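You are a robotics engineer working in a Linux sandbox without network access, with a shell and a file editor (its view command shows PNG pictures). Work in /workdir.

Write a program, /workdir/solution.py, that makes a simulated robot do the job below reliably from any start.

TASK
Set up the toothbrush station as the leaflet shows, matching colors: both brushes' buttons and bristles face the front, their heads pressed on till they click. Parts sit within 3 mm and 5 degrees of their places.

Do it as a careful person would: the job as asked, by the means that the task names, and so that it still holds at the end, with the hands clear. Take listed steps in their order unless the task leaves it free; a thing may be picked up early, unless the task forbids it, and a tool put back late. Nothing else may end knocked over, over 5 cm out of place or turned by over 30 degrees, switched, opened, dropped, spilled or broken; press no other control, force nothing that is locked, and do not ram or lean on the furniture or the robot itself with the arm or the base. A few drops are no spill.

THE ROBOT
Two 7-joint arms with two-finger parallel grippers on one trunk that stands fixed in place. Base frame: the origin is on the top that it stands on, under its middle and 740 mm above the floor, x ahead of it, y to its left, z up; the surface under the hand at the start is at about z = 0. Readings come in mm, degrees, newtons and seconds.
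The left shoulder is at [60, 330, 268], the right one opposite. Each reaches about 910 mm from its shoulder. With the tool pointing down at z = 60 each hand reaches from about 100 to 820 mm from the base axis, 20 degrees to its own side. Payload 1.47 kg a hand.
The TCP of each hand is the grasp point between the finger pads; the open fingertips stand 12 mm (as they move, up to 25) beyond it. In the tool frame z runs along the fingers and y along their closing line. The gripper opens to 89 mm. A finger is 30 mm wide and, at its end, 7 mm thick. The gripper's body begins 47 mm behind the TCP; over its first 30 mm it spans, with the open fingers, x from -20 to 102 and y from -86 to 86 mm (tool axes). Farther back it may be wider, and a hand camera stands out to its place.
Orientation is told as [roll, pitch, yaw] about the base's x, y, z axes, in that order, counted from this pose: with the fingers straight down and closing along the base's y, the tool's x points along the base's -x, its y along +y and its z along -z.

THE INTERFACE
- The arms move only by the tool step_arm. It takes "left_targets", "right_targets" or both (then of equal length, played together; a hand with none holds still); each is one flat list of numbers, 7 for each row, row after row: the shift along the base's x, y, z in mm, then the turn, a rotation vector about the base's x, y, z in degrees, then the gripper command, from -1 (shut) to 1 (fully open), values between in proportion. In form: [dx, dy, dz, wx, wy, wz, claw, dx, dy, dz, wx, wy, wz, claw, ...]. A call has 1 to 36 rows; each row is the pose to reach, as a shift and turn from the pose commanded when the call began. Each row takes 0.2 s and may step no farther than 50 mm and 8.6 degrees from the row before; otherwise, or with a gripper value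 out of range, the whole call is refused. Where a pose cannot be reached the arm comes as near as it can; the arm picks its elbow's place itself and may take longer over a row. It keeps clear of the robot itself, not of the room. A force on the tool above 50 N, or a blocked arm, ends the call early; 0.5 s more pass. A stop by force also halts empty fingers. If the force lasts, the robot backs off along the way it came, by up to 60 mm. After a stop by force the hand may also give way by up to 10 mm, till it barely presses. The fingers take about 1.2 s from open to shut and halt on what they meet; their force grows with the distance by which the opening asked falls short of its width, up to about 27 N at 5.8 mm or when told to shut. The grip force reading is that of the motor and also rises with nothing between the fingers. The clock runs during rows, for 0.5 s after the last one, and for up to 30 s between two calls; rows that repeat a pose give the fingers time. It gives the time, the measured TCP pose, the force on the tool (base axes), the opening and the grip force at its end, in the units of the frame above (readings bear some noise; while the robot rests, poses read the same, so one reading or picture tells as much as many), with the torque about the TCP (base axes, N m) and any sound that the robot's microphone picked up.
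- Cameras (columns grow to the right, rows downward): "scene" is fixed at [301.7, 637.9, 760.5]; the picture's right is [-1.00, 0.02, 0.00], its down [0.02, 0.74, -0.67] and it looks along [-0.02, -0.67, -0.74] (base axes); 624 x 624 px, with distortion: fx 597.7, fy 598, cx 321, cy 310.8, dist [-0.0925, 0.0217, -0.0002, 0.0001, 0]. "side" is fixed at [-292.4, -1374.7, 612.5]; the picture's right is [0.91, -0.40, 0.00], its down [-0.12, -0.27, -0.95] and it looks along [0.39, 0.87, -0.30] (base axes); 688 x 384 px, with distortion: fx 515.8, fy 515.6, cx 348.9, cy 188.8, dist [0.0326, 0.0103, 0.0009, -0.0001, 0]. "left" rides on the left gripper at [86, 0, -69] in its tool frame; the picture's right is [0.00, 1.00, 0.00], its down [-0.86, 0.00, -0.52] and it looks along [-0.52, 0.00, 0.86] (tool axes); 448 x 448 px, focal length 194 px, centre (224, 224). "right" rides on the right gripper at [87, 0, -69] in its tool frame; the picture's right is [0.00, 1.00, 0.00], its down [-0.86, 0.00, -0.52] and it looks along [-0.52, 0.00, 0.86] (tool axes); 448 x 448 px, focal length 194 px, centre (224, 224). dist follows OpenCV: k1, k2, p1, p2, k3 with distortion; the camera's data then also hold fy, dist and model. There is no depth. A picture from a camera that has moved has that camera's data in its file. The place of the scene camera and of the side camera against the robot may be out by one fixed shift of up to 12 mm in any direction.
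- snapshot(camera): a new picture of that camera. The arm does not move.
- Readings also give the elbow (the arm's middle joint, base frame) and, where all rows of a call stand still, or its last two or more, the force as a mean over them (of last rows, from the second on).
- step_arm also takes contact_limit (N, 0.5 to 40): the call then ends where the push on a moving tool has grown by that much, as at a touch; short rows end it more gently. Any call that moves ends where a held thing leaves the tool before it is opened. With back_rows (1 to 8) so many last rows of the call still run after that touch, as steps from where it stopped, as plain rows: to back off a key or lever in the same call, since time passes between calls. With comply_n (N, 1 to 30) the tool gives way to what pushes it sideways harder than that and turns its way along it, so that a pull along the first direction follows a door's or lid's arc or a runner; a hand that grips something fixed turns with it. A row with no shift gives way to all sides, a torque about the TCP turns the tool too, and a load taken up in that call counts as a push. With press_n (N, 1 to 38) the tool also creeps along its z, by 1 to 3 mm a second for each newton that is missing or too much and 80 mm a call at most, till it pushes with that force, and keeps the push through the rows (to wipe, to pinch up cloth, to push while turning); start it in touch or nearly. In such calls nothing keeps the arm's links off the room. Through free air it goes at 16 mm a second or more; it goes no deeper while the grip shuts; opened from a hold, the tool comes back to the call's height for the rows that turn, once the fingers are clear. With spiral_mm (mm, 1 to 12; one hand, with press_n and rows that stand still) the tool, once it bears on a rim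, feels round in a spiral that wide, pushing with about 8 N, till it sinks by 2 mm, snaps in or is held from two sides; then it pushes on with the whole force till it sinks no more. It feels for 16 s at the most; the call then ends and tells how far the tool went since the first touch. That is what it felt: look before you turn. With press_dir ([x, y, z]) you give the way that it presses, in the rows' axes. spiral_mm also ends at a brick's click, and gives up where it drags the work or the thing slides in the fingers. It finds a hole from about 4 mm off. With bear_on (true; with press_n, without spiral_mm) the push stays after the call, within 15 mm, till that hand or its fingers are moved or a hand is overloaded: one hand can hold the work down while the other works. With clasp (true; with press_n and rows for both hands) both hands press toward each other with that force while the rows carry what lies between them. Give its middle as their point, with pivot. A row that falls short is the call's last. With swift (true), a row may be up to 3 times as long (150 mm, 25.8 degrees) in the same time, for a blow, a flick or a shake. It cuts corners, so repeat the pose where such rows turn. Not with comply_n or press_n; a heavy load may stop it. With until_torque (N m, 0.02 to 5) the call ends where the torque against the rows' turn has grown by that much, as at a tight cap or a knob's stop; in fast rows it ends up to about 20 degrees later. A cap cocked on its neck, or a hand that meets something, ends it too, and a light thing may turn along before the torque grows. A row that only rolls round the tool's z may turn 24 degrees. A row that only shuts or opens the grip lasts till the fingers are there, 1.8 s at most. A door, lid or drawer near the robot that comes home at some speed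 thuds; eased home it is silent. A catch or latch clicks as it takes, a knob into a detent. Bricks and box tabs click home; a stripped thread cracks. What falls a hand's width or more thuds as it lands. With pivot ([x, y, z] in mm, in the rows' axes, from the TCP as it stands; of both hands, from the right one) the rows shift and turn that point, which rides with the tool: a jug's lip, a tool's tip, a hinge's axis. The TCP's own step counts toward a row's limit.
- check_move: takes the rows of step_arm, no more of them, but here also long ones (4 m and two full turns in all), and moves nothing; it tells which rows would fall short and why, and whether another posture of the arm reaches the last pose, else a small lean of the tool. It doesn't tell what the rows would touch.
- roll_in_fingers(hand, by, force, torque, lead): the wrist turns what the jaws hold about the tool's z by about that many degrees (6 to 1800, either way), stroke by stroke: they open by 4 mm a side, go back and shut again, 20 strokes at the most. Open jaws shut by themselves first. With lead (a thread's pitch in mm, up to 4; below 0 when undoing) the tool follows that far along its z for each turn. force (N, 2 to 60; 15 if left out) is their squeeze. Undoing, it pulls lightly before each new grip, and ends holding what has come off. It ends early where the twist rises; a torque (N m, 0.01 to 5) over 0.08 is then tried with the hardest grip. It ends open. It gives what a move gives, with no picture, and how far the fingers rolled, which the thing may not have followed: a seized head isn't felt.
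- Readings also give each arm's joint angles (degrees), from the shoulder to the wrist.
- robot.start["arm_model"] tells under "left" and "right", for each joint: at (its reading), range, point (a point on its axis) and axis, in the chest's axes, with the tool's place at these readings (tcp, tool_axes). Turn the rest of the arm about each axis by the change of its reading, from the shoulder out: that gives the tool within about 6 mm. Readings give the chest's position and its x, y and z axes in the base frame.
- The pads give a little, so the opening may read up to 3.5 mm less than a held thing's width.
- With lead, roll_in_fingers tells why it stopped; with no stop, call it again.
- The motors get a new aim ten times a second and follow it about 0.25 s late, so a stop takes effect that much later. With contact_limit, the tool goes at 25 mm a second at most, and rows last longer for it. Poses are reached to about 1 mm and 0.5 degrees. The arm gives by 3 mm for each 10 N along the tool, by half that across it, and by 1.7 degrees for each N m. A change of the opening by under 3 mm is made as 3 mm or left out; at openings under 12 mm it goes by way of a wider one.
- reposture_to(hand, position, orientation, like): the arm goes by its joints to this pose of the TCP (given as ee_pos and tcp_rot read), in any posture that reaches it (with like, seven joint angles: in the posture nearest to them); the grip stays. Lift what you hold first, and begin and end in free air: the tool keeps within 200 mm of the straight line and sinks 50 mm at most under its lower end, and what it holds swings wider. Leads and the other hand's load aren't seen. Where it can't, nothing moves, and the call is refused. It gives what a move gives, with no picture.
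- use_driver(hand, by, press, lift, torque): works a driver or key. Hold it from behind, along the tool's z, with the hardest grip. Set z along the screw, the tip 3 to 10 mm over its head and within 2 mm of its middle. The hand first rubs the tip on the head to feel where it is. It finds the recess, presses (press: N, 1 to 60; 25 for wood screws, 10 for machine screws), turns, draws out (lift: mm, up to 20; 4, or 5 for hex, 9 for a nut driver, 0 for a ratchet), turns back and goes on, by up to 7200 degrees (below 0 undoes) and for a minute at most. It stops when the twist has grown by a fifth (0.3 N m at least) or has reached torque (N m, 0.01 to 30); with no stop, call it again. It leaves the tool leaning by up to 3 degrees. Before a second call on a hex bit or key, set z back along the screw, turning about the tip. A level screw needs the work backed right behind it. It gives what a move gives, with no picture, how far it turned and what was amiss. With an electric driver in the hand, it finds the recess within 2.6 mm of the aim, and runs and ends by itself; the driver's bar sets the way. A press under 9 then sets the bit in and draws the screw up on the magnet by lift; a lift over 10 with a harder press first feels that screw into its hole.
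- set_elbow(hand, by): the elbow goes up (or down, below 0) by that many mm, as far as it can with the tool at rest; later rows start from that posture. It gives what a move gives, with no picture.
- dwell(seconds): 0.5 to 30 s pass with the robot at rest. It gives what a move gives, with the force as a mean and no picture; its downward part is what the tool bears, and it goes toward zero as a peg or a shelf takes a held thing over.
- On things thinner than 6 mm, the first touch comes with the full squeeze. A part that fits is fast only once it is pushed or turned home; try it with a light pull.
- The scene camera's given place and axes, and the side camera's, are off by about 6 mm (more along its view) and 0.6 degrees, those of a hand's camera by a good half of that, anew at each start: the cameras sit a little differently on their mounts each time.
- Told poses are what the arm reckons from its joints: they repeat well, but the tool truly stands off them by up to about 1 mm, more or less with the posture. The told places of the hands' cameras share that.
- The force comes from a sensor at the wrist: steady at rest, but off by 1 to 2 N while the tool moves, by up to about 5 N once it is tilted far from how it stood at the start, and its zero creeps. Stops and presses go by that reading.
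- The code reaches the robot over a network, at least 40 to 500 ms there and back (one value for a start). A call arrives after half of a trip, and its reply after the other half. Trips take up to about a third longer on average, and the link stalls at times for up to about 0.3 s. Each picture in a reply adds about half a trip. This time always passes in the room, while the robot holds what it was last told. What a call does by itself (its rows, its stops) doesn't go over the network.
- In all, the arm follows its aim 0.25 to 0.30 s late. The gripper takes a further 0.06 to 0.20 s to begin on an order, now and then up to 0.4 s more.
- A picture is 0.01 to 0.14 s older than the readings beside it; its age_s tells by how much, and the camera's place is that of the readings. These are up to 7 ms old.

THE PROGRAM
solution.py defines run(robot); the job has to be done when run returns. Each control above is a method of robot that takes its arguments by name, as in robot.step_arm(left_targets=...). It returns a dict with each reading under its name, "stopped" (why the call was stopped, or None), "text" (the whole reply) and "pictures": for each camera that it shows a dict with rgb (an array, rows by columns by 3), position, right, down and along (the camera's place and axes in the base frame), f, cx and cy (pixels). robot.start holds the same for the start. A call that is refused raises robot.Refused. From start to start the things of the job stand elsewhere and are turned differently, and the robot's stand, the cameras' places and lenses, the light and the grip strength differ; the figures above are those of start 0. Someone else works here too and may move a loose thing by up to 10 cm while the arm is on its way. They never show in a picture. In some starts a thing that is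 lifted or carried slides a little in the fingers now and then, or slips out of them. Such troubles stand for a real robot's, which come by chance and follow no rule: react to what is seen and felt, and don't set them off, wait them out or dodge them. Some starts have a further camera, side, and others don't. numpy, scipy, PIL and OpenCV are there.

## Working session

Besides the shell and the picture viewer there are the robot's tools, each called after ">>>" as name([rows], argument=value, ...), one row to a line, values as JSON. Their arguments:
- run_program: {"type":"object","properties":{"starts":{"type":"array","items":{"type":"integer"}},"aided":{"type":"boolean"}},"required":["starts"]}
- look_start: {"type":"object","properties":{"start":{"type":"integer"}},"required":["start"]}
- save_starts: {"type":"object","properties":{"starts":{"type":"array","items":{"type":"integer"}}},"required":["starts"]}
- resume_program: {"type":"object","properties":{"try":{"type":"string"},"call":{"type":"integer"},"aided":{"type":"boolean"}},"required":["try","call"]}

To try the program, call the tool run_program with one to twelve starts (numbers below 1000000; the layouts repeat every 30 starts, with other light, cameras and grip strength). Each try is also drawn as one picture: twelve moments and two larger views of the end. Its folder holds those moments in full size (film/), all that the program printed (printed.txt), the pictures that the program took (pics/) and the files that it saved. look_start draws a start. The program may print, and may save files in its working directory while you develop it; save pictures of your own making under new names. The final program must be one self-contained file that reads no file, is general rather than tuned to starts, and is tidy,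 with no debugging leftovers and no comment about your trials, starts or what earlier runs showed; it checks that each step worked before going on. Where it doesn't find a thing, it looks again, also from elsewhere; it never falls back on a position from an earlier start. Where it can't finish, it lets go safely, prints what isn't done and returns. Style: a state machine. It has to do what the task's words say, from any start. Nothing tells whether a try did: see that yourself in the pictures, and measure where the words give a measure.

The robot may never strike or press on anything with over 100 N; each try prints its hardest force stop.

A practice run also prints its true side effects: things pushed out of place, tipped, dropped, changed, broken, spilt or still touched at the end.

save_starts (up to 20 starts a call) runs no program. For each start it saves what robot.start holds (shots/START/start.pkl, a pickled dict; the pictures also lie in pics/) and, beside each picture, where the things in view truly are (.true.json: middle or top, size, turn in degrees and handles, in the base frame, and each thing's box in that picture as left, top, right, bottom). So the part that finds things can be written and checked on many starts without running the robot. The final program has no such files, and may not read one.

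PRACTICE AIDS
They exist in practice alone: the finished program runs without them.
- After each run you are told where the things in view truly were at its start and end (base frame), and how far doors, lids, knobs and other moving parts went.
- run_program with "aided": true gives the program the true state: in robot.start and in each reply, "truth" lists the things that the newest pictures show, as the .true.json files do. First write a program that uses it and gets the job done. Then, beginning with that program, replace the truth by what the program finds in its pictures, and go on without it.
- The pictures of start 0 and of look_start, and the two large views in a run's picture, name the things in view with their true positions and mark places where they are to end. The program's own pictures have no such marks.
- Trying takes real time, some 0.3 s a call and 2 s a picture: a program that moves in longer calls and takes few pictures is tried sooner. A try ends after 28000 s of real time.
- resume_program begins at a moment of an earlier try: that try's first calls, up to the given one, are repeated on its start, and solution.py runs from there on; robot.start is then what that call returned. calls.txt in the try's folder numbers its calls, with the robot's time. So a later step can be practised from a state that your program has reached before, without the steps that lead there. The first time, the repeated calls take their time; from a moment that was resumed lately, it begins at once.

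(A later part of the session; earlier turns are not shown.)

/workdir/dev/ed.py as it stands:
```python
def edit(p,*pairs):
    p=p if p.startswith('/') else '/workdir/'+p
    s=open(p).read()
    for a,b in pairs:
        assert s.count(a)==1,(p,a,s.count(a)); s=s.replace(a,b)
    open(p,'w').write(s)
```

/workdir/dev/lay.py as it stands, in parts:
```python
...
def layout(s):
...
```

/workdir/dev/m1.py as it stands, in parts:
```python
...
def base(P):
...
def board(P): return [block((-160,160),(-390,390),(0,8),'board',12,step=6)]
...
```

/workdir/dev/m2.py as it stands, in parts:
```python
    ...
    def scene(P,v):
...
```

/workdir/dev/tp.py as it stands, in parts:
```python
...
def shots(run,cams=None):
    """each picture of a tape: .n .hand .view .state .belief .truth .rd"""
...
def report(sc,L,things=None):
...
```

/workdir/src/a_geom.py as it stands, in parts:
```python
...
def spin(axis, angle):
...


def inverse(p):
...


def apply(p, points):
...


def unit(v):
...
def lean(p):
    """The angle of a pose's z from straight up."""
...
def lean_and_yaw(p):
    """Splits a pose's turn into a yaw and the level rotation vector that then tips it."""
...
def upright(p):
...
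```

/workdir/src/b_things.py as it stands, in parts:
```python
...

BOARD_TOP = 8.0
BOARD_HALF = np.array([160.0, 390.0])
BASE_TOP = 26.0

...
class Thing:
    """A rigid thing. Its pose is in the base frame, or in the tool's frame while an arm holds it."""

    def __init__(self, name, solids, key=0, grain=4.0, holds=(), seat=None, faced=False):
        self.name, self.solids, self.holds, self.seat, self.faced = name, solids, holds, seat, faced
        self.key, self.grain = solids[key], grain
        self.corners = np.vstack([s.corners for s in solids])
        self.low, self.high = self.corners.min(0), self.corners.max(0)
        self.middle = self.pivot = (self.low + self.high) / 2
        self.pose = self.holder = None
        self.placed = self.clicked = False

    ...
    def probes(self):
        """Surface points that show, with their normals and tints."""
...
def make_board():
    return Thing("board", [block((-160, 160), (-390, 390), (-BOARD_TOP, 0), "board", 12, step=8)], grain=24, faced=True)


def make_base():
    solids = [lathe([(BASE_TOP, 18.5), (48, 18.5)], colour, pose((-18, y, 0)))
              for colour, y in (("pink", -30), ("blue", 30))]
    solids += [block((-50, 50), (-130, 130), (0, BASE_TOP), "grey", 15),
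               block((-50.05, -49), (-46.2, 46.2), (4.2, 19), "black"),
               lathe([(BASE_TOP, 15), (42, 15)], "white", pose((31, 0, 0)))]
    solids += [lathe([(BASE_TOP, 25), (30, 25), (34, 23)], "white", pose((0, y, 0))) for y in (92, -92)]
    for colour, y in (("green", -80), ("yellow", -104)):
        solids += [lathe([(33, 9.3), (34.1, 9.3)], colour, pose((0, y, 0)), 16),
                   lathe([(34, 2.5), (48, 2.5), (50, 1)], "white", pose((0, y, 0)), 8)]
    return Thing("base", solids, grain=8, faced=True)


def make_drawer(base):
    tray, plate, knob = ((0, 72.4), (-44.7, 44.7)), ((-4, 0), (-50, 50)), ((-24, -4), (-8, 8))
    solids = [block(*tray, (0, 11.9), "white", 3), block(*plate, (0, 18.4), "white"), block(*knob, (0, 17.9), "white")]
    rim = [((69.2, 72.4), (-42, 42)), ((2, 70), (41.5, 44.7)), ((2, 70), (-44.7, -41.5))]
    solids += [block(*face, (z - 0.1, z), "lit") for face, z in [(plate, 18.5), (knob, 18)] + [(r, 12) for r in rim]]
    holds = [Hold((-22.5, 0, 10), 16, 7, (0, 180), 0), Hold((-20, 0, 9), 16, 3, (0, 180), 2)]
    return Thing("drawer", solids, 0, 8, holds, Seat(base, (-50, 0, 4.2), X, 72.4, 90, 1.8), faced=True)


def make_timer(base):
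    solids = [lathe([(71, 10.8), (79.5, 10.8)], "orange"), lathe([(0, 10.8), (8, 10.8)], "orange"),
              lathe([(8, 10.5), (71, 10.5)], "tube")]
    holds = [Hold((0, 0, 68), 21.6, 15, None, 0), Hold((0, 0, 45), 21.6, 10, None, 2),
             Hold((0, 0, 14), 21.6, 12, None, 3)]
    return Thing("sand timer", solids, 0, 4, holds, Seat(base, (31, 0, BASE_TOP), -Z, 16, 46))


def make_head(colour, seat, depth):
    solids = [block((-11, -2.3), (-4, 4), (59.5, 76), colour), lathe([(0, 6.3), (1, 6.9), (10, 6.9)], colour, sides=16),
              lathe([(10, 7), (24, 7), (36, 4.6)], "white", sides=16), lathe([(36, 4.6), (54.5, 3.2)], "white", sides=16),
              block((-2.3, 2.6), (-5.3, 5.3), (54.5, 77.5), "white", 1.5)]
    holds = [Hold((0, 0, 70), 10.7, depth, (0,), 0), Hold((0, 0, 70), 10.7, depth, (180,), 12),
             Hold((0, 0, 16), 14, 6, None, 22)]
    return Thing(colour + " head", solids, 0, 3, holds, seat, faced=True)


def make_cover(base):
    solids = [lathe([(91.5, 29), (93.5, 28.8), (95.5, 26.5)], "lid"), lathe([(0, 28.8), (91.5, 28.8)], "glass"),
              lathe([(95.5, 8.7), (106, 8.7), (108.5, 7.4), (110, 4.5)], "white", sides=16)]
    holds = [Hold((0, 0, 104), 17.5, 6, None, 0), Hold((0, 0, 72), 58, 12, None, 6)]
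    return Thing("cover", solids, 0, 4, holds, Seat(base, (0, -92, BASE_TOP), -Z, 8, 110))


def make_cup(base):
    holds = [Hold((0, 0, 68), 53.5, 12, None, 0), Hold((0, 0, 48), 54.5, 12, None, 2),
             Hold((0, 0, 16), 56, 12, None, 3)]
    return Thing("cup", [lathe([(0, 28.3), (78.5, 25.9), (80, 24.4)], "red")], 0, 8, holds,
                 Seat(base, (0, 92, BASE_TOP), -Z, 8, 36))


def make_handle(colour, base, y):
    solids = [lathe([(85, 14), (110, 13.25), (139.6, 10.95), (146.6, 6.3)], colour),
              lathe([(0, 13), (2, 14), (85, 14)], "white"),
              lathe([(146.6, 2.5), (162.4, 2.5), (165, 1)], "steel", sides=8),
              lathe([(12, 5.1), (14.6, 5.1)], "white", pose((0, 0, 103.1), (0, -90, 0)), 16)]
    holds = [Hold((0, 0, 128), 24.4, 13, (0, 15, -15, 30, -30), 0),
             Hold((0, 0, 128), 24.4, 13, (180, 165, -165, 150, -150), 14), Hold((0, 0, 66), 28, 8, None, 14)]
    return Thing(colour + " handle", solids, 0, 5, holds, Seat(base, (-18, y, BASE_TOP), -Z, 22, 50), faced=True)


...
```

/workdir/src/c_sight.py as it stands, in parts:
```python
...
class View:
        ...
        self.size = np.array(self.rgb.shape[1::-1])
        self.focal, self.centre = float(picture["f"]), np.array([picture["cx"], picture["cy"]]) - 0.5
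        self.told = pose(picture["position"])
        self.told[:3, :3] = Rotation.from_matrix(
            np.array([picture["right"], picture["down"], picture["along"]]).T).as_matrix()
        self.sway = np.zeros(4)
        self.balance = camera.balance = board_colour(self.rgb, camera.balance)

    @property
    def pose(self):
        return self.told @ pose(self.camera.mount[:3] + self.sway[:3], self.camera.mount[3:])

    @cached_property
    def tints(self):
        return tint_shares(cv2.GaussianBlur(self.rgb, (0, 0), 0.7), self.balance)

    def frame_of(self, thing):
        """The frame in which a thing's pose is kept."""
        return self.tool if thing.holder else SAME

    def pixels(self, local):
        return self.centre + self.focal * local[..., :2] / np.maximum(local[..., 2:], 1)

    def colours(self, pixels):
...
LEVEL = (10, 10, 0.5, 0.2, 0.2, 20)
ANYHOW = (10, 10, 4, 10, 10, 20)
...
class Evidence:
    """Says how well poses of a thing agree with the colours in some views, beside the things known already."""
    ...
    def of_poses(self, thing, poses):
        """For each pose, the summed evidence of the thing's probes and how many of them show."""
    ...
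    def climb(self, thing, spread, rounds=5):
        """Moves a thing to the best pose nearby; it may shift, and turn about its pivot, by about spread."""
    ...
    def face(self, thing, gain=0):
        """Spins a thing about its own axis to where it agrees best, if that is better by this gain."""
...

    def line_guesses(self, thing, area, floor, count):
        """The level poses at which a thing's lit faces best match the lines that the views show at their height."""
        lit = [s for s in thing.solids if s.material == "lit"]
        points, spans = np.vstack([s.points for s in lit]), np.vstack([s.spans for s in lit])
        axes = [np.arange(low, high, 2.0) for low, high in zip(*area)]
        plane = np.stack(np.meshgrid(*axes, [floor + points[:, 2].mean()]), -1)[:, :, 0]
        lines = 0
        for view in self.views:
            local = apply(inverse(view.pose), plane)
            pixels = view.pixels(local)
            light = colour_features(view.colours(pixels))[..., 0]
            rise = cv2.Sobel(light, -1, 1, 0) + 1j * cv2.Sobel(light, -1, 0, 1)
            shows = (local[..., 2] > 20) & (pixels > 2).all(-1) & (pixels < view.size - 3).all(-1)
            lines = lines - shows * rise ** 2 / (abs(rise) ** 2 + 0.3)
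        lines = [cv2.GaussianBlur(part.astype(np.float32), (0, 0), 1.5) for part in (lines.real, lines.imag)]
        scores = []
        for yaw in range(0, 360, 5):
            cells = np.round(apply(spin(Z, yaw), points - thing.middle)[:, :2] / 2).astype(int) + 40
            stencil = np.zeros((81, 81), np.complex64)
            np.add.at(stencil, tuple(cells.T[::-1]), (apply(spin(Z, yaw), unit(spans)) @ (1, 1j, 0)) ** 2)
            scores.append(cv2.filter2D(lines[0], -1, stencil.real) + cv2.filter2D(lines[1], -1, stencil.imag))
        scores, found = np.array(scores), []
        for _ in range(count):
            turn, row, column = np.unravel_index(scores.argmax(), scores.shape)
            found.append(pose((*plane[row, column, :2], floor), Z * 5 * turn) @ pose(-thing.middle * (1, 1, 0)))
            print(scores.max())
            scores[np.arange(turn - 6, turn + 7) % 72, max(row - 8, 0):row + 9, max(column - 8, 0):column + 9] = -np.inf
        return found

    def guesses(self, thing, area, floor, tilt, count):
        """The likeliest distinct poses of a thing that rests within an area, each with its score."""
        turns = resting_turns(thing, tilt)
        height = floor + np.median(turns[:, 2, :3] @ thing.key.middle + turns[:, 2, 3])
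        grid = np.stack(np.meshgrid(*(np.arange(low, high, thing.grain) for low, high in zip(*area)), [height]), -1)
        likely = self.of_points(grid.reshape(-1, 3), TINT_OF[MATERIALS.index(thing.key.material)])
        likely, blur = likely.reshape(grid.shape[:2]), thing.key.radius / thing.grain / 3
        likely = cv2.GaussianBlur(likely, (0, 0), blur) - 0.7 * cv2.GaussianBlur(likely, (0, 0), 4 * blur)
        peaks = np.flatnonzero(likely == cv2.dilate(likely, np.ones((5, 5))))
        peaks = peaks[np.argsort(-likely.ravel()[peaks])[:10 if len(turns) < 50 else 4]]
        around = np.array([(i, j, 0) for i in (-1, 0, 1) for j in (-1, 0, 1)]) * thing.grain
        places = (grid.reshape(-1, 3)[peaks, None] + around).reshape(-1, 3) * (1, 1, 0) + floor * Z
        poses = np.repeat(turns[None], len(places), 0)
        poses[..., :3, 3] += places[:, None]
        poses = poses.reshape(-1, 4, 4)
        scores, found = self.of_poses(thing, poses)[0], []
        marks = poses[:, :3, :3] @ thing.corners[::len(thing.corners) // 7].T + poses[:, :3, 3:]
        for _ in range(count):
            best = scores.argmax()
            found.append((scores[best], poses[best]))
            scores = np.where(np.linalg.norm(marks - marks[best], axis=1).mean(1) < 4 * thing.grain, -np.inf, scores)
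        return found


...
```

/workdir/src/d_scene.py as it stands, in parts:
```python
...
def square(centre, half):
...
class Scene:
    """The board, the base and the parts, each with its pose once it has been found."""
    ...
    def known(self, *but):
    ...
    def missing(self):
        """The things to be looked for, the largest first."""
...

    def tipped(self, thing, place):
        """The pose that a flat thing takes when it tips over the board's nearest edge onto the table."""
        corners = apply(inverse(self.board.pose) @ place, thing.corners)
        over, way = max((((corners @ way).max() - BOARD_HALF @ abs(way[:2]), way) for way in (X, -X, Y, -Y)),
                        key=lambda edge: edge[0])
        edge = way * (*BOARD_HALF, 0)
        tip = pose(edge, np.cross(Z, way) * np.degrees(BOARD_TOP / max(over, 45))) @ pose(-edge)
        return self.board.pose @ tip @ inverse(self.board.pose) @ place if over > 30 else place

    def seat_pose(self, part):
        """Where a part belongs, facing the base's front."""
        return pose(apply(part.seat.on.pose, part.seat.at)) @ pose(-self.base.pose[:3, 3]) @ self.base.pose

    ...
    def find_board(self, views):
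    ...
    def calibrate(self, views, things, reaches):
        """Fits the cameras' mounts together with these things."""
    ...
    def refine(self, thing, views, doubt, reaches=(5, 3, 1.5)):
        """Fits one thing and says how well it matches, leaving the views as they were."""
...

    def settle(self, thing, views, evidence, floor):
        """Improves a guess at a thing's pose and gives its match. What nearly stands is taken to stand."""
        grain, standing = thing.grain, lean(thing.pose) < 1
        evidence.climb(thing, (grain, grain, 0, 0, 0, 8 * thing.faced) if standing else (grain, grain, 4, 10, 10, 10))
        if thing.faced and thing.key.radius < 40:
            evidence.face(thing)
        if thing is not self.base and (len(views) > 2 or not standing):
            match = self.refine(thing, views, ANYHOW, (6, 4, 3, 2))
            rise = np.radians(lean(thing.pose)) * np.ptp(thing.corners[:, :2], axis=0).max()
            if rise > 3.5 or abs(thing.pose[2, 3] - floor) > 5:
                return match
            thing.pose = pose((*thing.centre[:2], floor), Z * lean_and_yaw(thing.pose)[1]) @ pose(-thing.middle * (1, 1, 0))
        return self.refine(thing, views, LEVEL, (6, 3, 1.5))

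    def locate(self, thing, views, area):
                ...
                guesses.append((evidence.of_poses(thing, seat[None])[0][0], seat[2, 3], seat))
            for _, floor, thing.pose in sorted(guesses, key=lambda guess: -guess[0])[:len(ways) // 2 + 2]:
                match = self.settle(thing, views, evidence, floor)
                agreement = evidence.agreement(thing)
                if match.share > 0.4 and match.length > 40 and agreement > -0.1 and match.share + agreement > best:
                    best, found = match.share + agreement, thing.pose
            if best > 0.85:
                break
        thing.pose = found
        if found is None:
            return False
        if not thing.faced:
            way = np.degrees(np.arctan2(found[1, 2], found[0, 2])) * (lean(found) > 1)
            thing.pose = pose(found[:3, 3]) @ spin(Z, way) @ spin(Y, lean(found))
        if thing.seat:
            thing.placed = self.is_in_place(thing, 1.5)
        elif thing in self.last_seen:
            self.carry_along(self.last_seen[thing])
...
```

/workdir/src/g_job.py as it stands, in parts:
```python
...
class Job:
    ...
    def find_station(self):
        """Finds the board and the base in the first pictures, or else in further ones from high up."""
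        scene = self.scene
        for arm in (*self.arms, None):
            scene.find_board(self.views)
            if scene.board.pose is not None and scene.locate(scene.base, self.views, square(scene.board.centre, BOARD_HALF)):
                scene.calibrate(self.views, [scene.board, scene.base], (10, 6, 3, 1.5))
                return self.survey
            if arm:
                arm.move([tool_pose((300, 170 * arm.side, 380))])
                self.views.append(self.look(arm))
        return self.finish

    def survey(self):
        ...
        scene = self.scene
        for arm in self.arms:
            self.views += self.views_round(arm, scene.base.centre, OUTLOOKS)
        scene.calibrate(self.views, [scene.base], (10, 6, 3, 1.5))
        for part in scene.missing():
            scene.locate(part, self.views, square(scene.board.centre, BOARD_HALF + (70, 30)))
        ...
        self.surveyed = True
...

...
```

View /tmp/m.png

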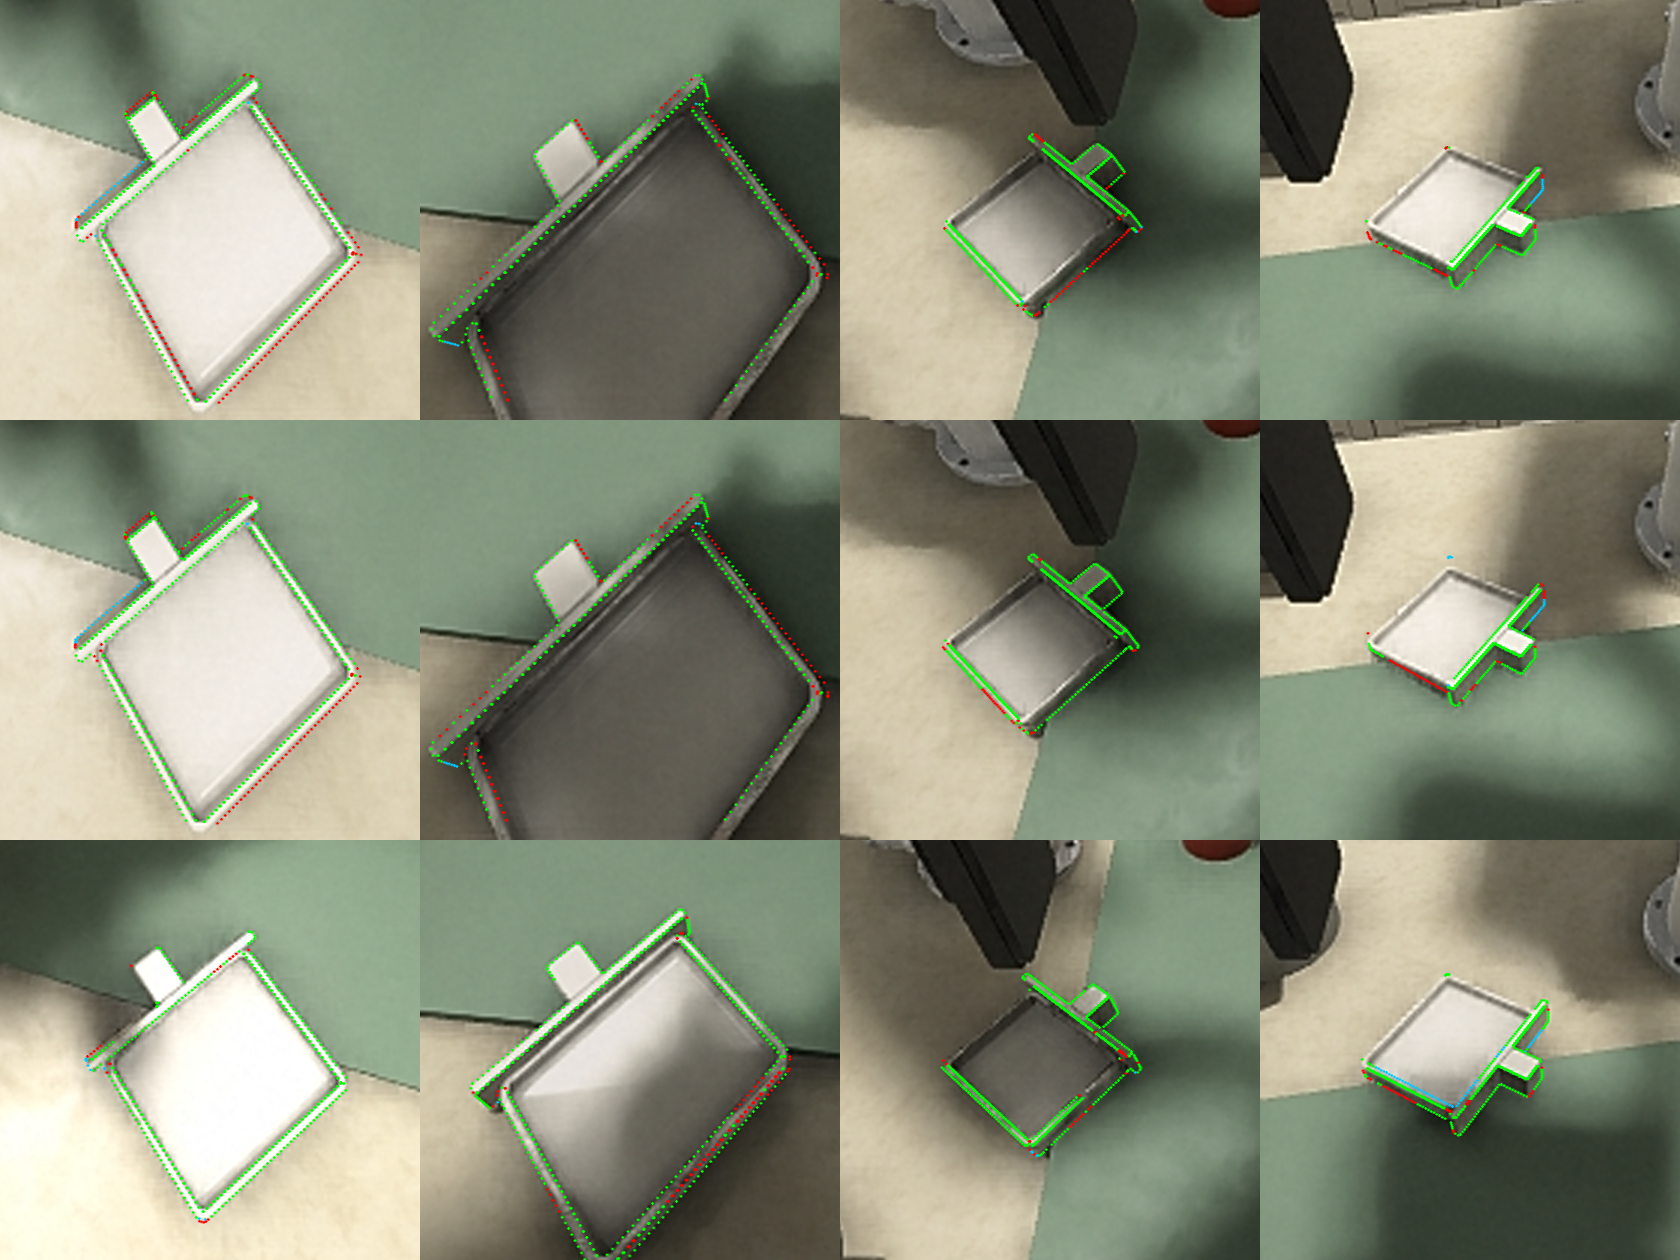

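```bash
cd /workdir/dev; export OMP_NUM_THREADS=1; python - <<'EOF'
from ed import edit
import re
s=open('/workdir/src/d_scene.py').read()
a=s.index('    def tipped('); b=s.index('    def seat_pose(')
s=s[:a]+s[b:]
a=s.index('    def settle('); b=s.index('        thing.pose = found\n')
s=s[:a]+'''    def settle(self, thing, views, floor):
        """Fits a guess at a thing's pose and gives its match. What nearly stands is taken to stand."""
        if thing is not self.base and (len(views) > 2 or lean(thing.pose) > 1 or thing.lit):
            match = self.refine(thing, views, ANYHOW, (6, 4, 3, 2))
            rise = np.radians(lean(thing.pose)) * np.ptp(thing.corners[:, :2], axis=0).max()
            if rise > 3.5 or abs(thing.pose[2, 3] - floor) > 5:
                return match
            thing.pose = pose((*thing.centre[:2], floor), Z * lean_and_yaw(thing.pose)[1]) @ pose(-thing.middle * (1, 1, 0))
        return self.refine(thing, views, LEVEL, (6, 3, 1.5))

    def guesses(self, thing, evidence, area):
        """Batches of guesses at a thing's pose, each with its floor: standing first, then in every way it can rest."""
        top = BOARD_TOP + BASE_TOP
        rests = [[(STANDING, 0)], [(BOARD_TOP, 90), (BOARD_TOP, 180), (0, 0), (0, 90), (top, 0), (top, 90)]]
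        if thing.lit:
            yield [(STANDING, guess) for guess in evidence.line_guesses(thing, area, STANDING, 3)]
        for ways in rests if thing.seat else rests[:1]:
            found = [(score, floor, guess) for floor, tilt in ways
                     for score, guess in evidence.colour_guesses(thing, area, floor, tilt, 2)]
            if thing.seat and thing.seat.on.pose is not None and self.base.pose is not None:
                seat = self.seat_pose(thing)
                found.append((evidence.of_poses(thing, seat[None])[0][0], seat[2, 3], seat))
            found.sort(key=lambda guess: -guess[0])
            yield [(floor, evidence.improved(thing, guess)) for _, floor, guess in found[:len(ways) // 2 + 2]]

    def locate(self, thing, views, area):
        """Looks for a thing in an area, and says whether it was found."""
        evidence, best, found = Evidence(views, self.known(thing)), 0, None
        for batch in self.guesses(thing, evidence, area):
            for floor, thing.pose in batch:
                match = self.settle(thing, views, floor)
                agreement = evidence.agreement(thing)
                if match.share > 0.4 and match.length > 40 and agreement > -0.1 and match.share + agreement > best:
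                    best, found = match.share + agreement, thing.pose
            if best > 0.85:
                break
'''+s[b:]
open('/workdir/src/d_scene.py','w').write(s)
edit('src/b_things.py',('BOARD_TOP = 8.0\n','BOARD_TOP = 8.0\nSTANDING = 8.5\n'),
('''        self.key, self.grain = solids[key], grain
''','''        self.key, self.grain, self.lit = solids[0], grain, [solid for solid in solids if solid.material == "lit"]
'''),
('def __init__(self, name, solids, key=0, grain=4.0,','def __init__(self, name, solids, grain,'),
('''"""A rigid thing. Its pose is in the base frame, or in the tool's frame while an arm holds it."""''',
'''"""A rigid thing, searched for by its first solid in steps of grain.

    Its pose is in the base frame, or in the tool's frame while an arm holds it.
    """'''),
('((69.2, 72.4), (-42, 42)), ((2, 70), (41.5, 44.7)), ((2, 70), (-44.7, -41.5))','((69.4, 72.4), (-42, 42)), ((2, 70), (41.7, 44.7)), ((2, 70), (-44.7, -41.7))'),
('Thing("drawer", solids, 0, 8,','Thing("drawer", solids, 8,'),('Thing("sand timer", solids, 0, 4,','Thing("sand timer", solids, 4,'),
('" head", solids, 0, 3,','" head", solids, 3,'),('Thing("cover", solids, 0, 4,','Thing("cover", solids, 4,'),('"red")], 0, 8,','"red")], 8,'),('" handle", solids, 0, 5,','" handle", solids, 5,'),
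('step=8)], grain=24,','step=8)], 24,'),('solids, grain=8,','solids, 8,'))
edit('src/c_sight.py',
('''        lit = [s for s in thing.solids if s.material == "lit"]
        points, spans = np.vstack([s.points for s in lit]), np.vstack([s.spans for s in lit])
''','''        points, spans = np.vstack([s.points for s in thing.lit]), np.vstack([s.spans for s in thing.lit])
'''),('            print(scores.max())\n',''),
('    def guesses(self, thing, area, floor, tilt, count):','    def colour_guesses(self, thing, area, floor, tilt, count):'),
('''    def line_guesses(''','''    def improved(self, thing, guess):
        """The best pose near a guess."""
        thing.pose, grain = guess, thing.grain
        self.climb(thing, (grain, grain, 0, 0, 0, 8 * thing.faced) if lean(guess) < 1 else (grain, grain, 4, 10, 10, 10))
        if thing.slim:
            self.face(thing)
        return thing.pose

    def line_guesses('''))
edit('src/b_things.py',('''    @property
    def centre(self):''','''    @property
    def slim(self):
        """Whether it is round but for a small mark on its front."""
        return self.faced and np.ptp(self.corners[:, 1]) < 40

    @property
    def centre(self):'''))
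edit('src/d_scene.py',('if thing.faced and thing.key.radius < 40:','if thing.slim:'))
edit('src/g_job.py',('''        scene.calibrate(self.views, [scene.base], (10, 6, 3, 1.5))
        for part''','''        scene.find_board(self.views)
        scene.calibrate(self.views, [scene.base], (10, 6, 3, 1.5))
        for part'''))
EOF
cat > t8.py <<'EOF'
from tp import *
S,cams=shots(sys.argv[1]); L={**layout(int(sys.argv[1].split('start')[1])),**S[-1].truth}
V=[s.view for s in S if s.state in('','survey')]
sc=Scene(); t0=time.time()
sc.find_board(V[:2]); sc.locate(sc.base,V[:2],square(sc.board.centre,BOARD_HALF)); sc.calibrate(V[:2],[sc.board,sc.base],(10,6,3,1.5))
sc.find_board(V); sc.calibrate(V,[sc.base],(10,6,3,1.5))
for p in sc.missing(): sc.locate(p,V,square(sc.board.centre,BOARD_HALF+(70,30)))
sc.calibrate(V,sc.known(sc.board),(2.5,1.5))
report(sc,L); print(time.time()-t0,[c.mount for c in cams.values()])
for th in sc.parts[6:8]:
    th.pose=upright(th.pose); th.pose[:3,:3]=np.eye(3)
    poses=th.pose@np.array([spin(Z,a) for a in range(0,360,15)]); print(th.name,[(t,(th.probes()[2]==t).sum()) for t in set(th.probes()[2])])
    for v in V: print(Evidence([v],sc.known(th)).of_poses(th,poses)[0].round(0))
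EOF
python t8.py 015_start0; python t8.py 015_start9
```

```text
   board [ 0.4 -0.1 -7.3 -0.1  0.1]
   base [ 0.5  0.  -0.8 -0.1  0.2]
   drawer [ 0.1  0.1 -1.8 -0.   0.1]
   sand timer [ 1.1  0.1 -0.4  0.   0. ]
   green head [-0.2 -0.2 -1.3  1.8  0.2]
   yellow head [-0.1  0.  -1.4 -0.1  0. ]
   cover [ 0.2 -0.4 -1.6  0.   0.3]
   cup [ 0.8  0.6 -0.9  0.   0.1]
   pink handle [ 0.4  0.4 -0.6 -0.4  0.2]
   blue handle [ 0.7  0.3 -0.8 -1.2  0.2]
   blue head [-0.5 -0.4 -2.2  0.3  0.2]
   pink head [-0.3 -0.2 -2.3 -2.1  0.1]
8.291133880615234 [array([ 0.4, -0.2, -8.7, -0.1, -0.1, -0.3]), array([-2.5, -2.1, -2.8, -0.1,  0.2,  0.1])]
pink handle [(np.int32(0), np.int64(165)), (np.int32(7), np.int64(65))]
[12. 14. 10. 10. 12.  8.  7.  2.  5. 11. 16. 22. 18. 16. 16. 13.  3. 10.  7. 11. 14. 18. 12. 13.]
[ -5.  -6. -15. -17. -15. -13.   3.  16.  19.   8.   7.   6.  -3.  -1.   1.  -4.  -7.   4.   8.   8.  10.  11.  18.   9.]
[0. 0. 0. 0. 0. 0. 0. 0. 0. 0. 0. 0. 0. 0. 0. 0. 0. 0. 0. 0. 0. 0. 0. 0.]
[14. 15. 17. 13. 13.  5.  0. 11. 16. 22. 26. 25. 21. 16. 13. 16. 13. 14. 18. 19. 22. 14. 24. 18.]
[0. 0. 0. 0. 0. 0. 0. 0. 0. 0. 0. 0. 0. 0. 0. 0. 0. 0. 0. 0. 0. 0. 0. 0.]
[0. 0. 0. 0. 0. 0. 0. 0. 0. 0. 0. 0. 0. 0. 0. 0. 0. 0. 0. 0. 0. 0. 0. 0.]
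[35. 28. 23. 36. 43. 50. 42. 42. 41. 33. 36. 28. 22. 30. 35. 32. 28. 31. 28. 22. 21. 34. 39. 41.]
[20. 10.  7.  7.  2. 10. 17. 20. 29. 28. 23. 16. 22. 13. 13. 14. 14. 14. 24. 17. 19. 17. 18. 22.]
[16. 15. 16. 21. 21. 13. 19. 20. 17. 31. 44. 37. 39. 37. 33. 30. 28. 27. 27. 23. 22. 31. 25. 20.]
[15. 12. 14. 18. 13. 11. 12. 10. 13. 10. 11. 14. 13. 10. 12. 10.  3. 13.  5.  6. 12. 11.  8. 12.]
blue handle [(np.int32(0), np.int64(165)), (np.int32(6), np.int64(65))]
[12. 18. 11. 11. 16. 10.  9.  8. 12.  8.  3.  9. 10.  8.  9.  6.  2.  4.  5.  6.  6.  2.  6.  8.]
[22. 27. 30. 23. 12. 12. 22. 17. 21. 17. 31. 23. 29. 18. 18. 19. 16. 17. 16. 18. 18. 15. 13. 13.]
[0. 0. 0. 0. 0. 0. 0. 0. 0. 0. 0. 0. 0. 0. 0. 0. 0. 0. 0. 0. 0. 0. 0. 0.]
[ -5.  -4.  -3.  -0.  -1.  -3.  -4.  -2.  -6.  -6.  -5.  -4.  -5.  -6. -10. -10. -11. -12. -11. -12. -10. -10. -11.  -9.]
[0. 0. 0. 0. 0. 0. 0. 0. 0. 0. 0. 0. 0. 0. 0. 0. 0. 0. 0. 0. 0. 0. 0. 0.]
[0. 0. 0. 0. 0. 0. 0. 0. 0. 0. 0. 0. 0. 0. 0. 0. 0. 0. 0. 0. 0. 0. 0. 0.]
[31. 42. 44. 34. 29. 35. 43. 45. 44. 35. 35. 37. 26. 29. 30. 27. 34. 35. 30. 24. 20. 16. 25. 28.]
[ 5. 10.  3.  1. -9. -8.  2.  7.  9.  8.  3.  3. -0. -7. -6.  1.  1.  3.  2.  2. -1. -2. -1. -5.]
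[18. 17. 10. 11. 11.  6.  8. -3. -4.  3.  4. 16. 18. 13. 18. 11. 24. 10. 12. 16. 15. 17. 17. 17.]
[25. 27. 29. 21. 15. 13.  4. 10. 12. 18. 22. 15. 29. 25. 21. 24. 25. 20. 21. 18. 30. 25. 26. 16.]
   board [ 0.4  0.8 -6.3  0.1  0.1]
   base [0.6 0.6 0.2 0.  0.2]
   drawer [ 0.   0.8 -0.4 -0.   0.3]
   sand timer [0.3 1.  0.8 0.  0.1]
   green head [ 0.5  0.1 -0.6  1.5  0.2]
   yellow head [ 0.6  0.2 -1.   0.8  0.1]
   cover [ 0.8  0.3 -1.2  0.   0.2]
   cup [-0.3  1.   0.5  0.   0.2]
   pink handle [  0.7   1.    0.7 179.5   0.1]
   blue handle [ 0.3  1.3  0.3 -0.4  0. ]
   blue head [ 0.4 -0.2 -1.1  0.6  0.2]
   pink head [ 0.7  0.1 -1.1 -0.9  0.1]
8.853098392486572 [array([ 0.9, -0. ,  2.9, -0.1,  0.3, -0. ]), array([-2.7, -0.7, 11.5, -0.4, -0. , -0. ])]
pink handle [(np.int32(0), np.int64(165)), (np.int32(7), np.int64(65))]
[22. 23. 25. 22. 24. 23. 16. 16. 13. 20. 34. 28. 26. 26. 25. 18. 14. 15. 12. 16. 23. 24. 20. 20.]
[24. 24. 18. 19. 28. 28. 28. 40. 41. 44. 44. 40. 34. 25. 25. 30. 30. 20. 35. 38. 32. 46. 49. 35.]
[0. 0. 0. 0. 0. 0. 0. 0. 0. 0. 0. 0. 0. 0. 0. 0. 0. 0. 0. 0. 0. 0. 0. 0.]
[22. 23. 21. 24. 25. 21. 18. 24. 28. 33. 39. 43. 37. 33. 24. 24. 24. 23. 33. 31. 37. 33. 39. 30.]
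[0. 0. 0. 0. 0. 0. 0. 0. 0. 0. 0. 0. 0. 0. 0. 0. 0. 0. 0. 0. 0. 0. 0. 0.]
[0. 0. 0. 0. 0. 0. 0. 0. 0. 0. 0. 0. 0. 0. 0. 0. 0. 0. 0. 0. 0. 0. 0. 0.]
[46. 28. 28. 30. 47. 46. 43. 48. 44. 41. 44. 32. 36. 37. 38. 35. 38. 35. 30. 25. 27. 36. 51. 45.]
[17.  8. 15. 14. 10. 19. 31. 32. 38. 35. 33. 33. 35. 26. 26. 31. 30. 28. 33. 32. 33. 26. 31. 24.]
[28. 25. 26. 31. 30. 25. 28. 23. 24. 44. 53. 46. 47. 46. 40. 40. 35. 30. 32. 31. 34. 36. 28. 31.]
[20. 24. 36. 31. 31. 34. 17. 18. 24. 18. 23. 24. 17. 19. 21. 19. 16. 12. 13. 17. 21. 24. 27. 27.]
blue handle [(np.int32(0), np.int64(165)), (np.int32(6), np.int64(65))]
[-0. -2. -2. -3. -2. -2. -2. -2. -2. -4. -1. -3. -3. -2. -3. -5. -3. -3. -2. -2. -2. -3. -5. -4.]
[23. 34. 31. 23. 12.  8. 17. 13. 15. 14. 29. 27. 28. 21. 24. 18. 15. 19. 13. 17. 22. 19. 18. 14.]
[0. 0. 0. 0. 0. 0. 0. 0. 0. 0. 0. 0. 0. 0. 0. 0. 0. 0. 0. 0. 0. 0. 0. 0.]
[ 0.  0. -1.  1.  3.  1.  3.  0.  1.  4.  2. -2.  0.  2. -0. -1.  1.  2.  0.  1.  0.  1.  0. -1.]
[0. 0. 0. 0. 0. 0. 0. 0. 0. 0. 0. 0. 0. 0. 0. 0. 0. 0. 0. 0. 0. 0. 0. 0.]
[0. 0. 0. 0. 0. 0. 0. 0. 0. 0. 0. 0. 0. 0. 0. 0. 0. 0. 0. 0. 0. 0. 0. 0.]
[39. 39. 48. 30. 27. 34. 43. 42. 32. 36. 34. 32. 32. 28. 28. 26. 35. 38. 31. 33. 26. 19. 21. 22.]
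[15. 20. 16. 16.  7.  6. 18. 22. 23. 20. 18. 14. 11.  7. 11. 14. 16. 18. 20. 18.  9.  5.  6.  6.]
[36. 29. 30. 25. 14. 10. 15.  9.  4. 13. 18. 20. 22. 30. 21. 22. 31. 29. 25. 23. 19. 25. 29. 29.]
[36. 46. 48. 40. 30. 19. 18. 26. 30. 28. 23. 36. 41. 37. 33. 35. 38. 28. 29. 33. 33. 35. 34. 31.]
```

```bash
cd /workdir/dev; export OMP_NUM_THREADS=1; cat > t9.py <<'EOF'
from tp import *
rows=[]
for run in ('015_start0','015_start9'):
    S,cams=shots(run); L={**layout(int(run.split('start')[1])),**S[-1].truth}
    V=[s.view for s in S if s.state in('','survey')]
    sc=Scene()
    sc.find_board(V[:2]); sc.locate(sc.base,V[:2],square(sc.board.centre,BOARD_HALF)); sc.calibrate(V[:2],[sc.board,sc.base],(10,6,3,1.5))
    sc.find_board(V); sc.calibrate(V,[sc.base],(10,6,3,1.5))
    for p in sc.missing(): sc.locate(p,V,square(sc.board.centre,BOARD_HALF+(70,30)))
    sc.calibrate(V,sc.known(sc.board),(2.5,1.5))
    for th in sc.parts[6:8]:
        th.pose=pose(th.pose[:3,3]); a,z=np.meshgrid(np.radians(np.arange(-180,180,3)),np.arange(135,85,-.7)); n=np.stack([-np.cos(a),-np.sin(a),0*a],-1); P=apply(th.pose,n*13.6+z[...,None]*Z); ims=[];ws=[]
        for v in V:
            loc=apply(inverse(v.pose),P); u=v.pixels(loc); f=(n*unit(v.pose[:3,3]-P)).sum(-1)
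            if not (abs(u-224)<220).all(): continue
            w=cv2.remap(v.tints[0].astype(np.float32),*np.moveaxis(u.astype(np.float32),-1,0),cv2.INTER_LINEAR)
            ims.append(np.vstack([v.colours(u)[...,::-1]*(f>0)[...,None],np.dstack([w*255*(f>0),w*255*(f>.2),w*255*(f>.35)])+30*(f>0)[...,None]]))
        while len(ims)<7: ims.append(ims[0]*0)
        rows.append(np.hstack(ims[:7]))
cv2.imwrite('/tmp/m.png',cv2.resize(np.vstack(rows),None,fx=2,fy=2))
EOF
python t9.py
```

```text
[ WARN:0@20.916] global loadsave.cpp:1063 imwrite_ Unsupported depth image for selected encoder is fallbacked to CV_8U.
```

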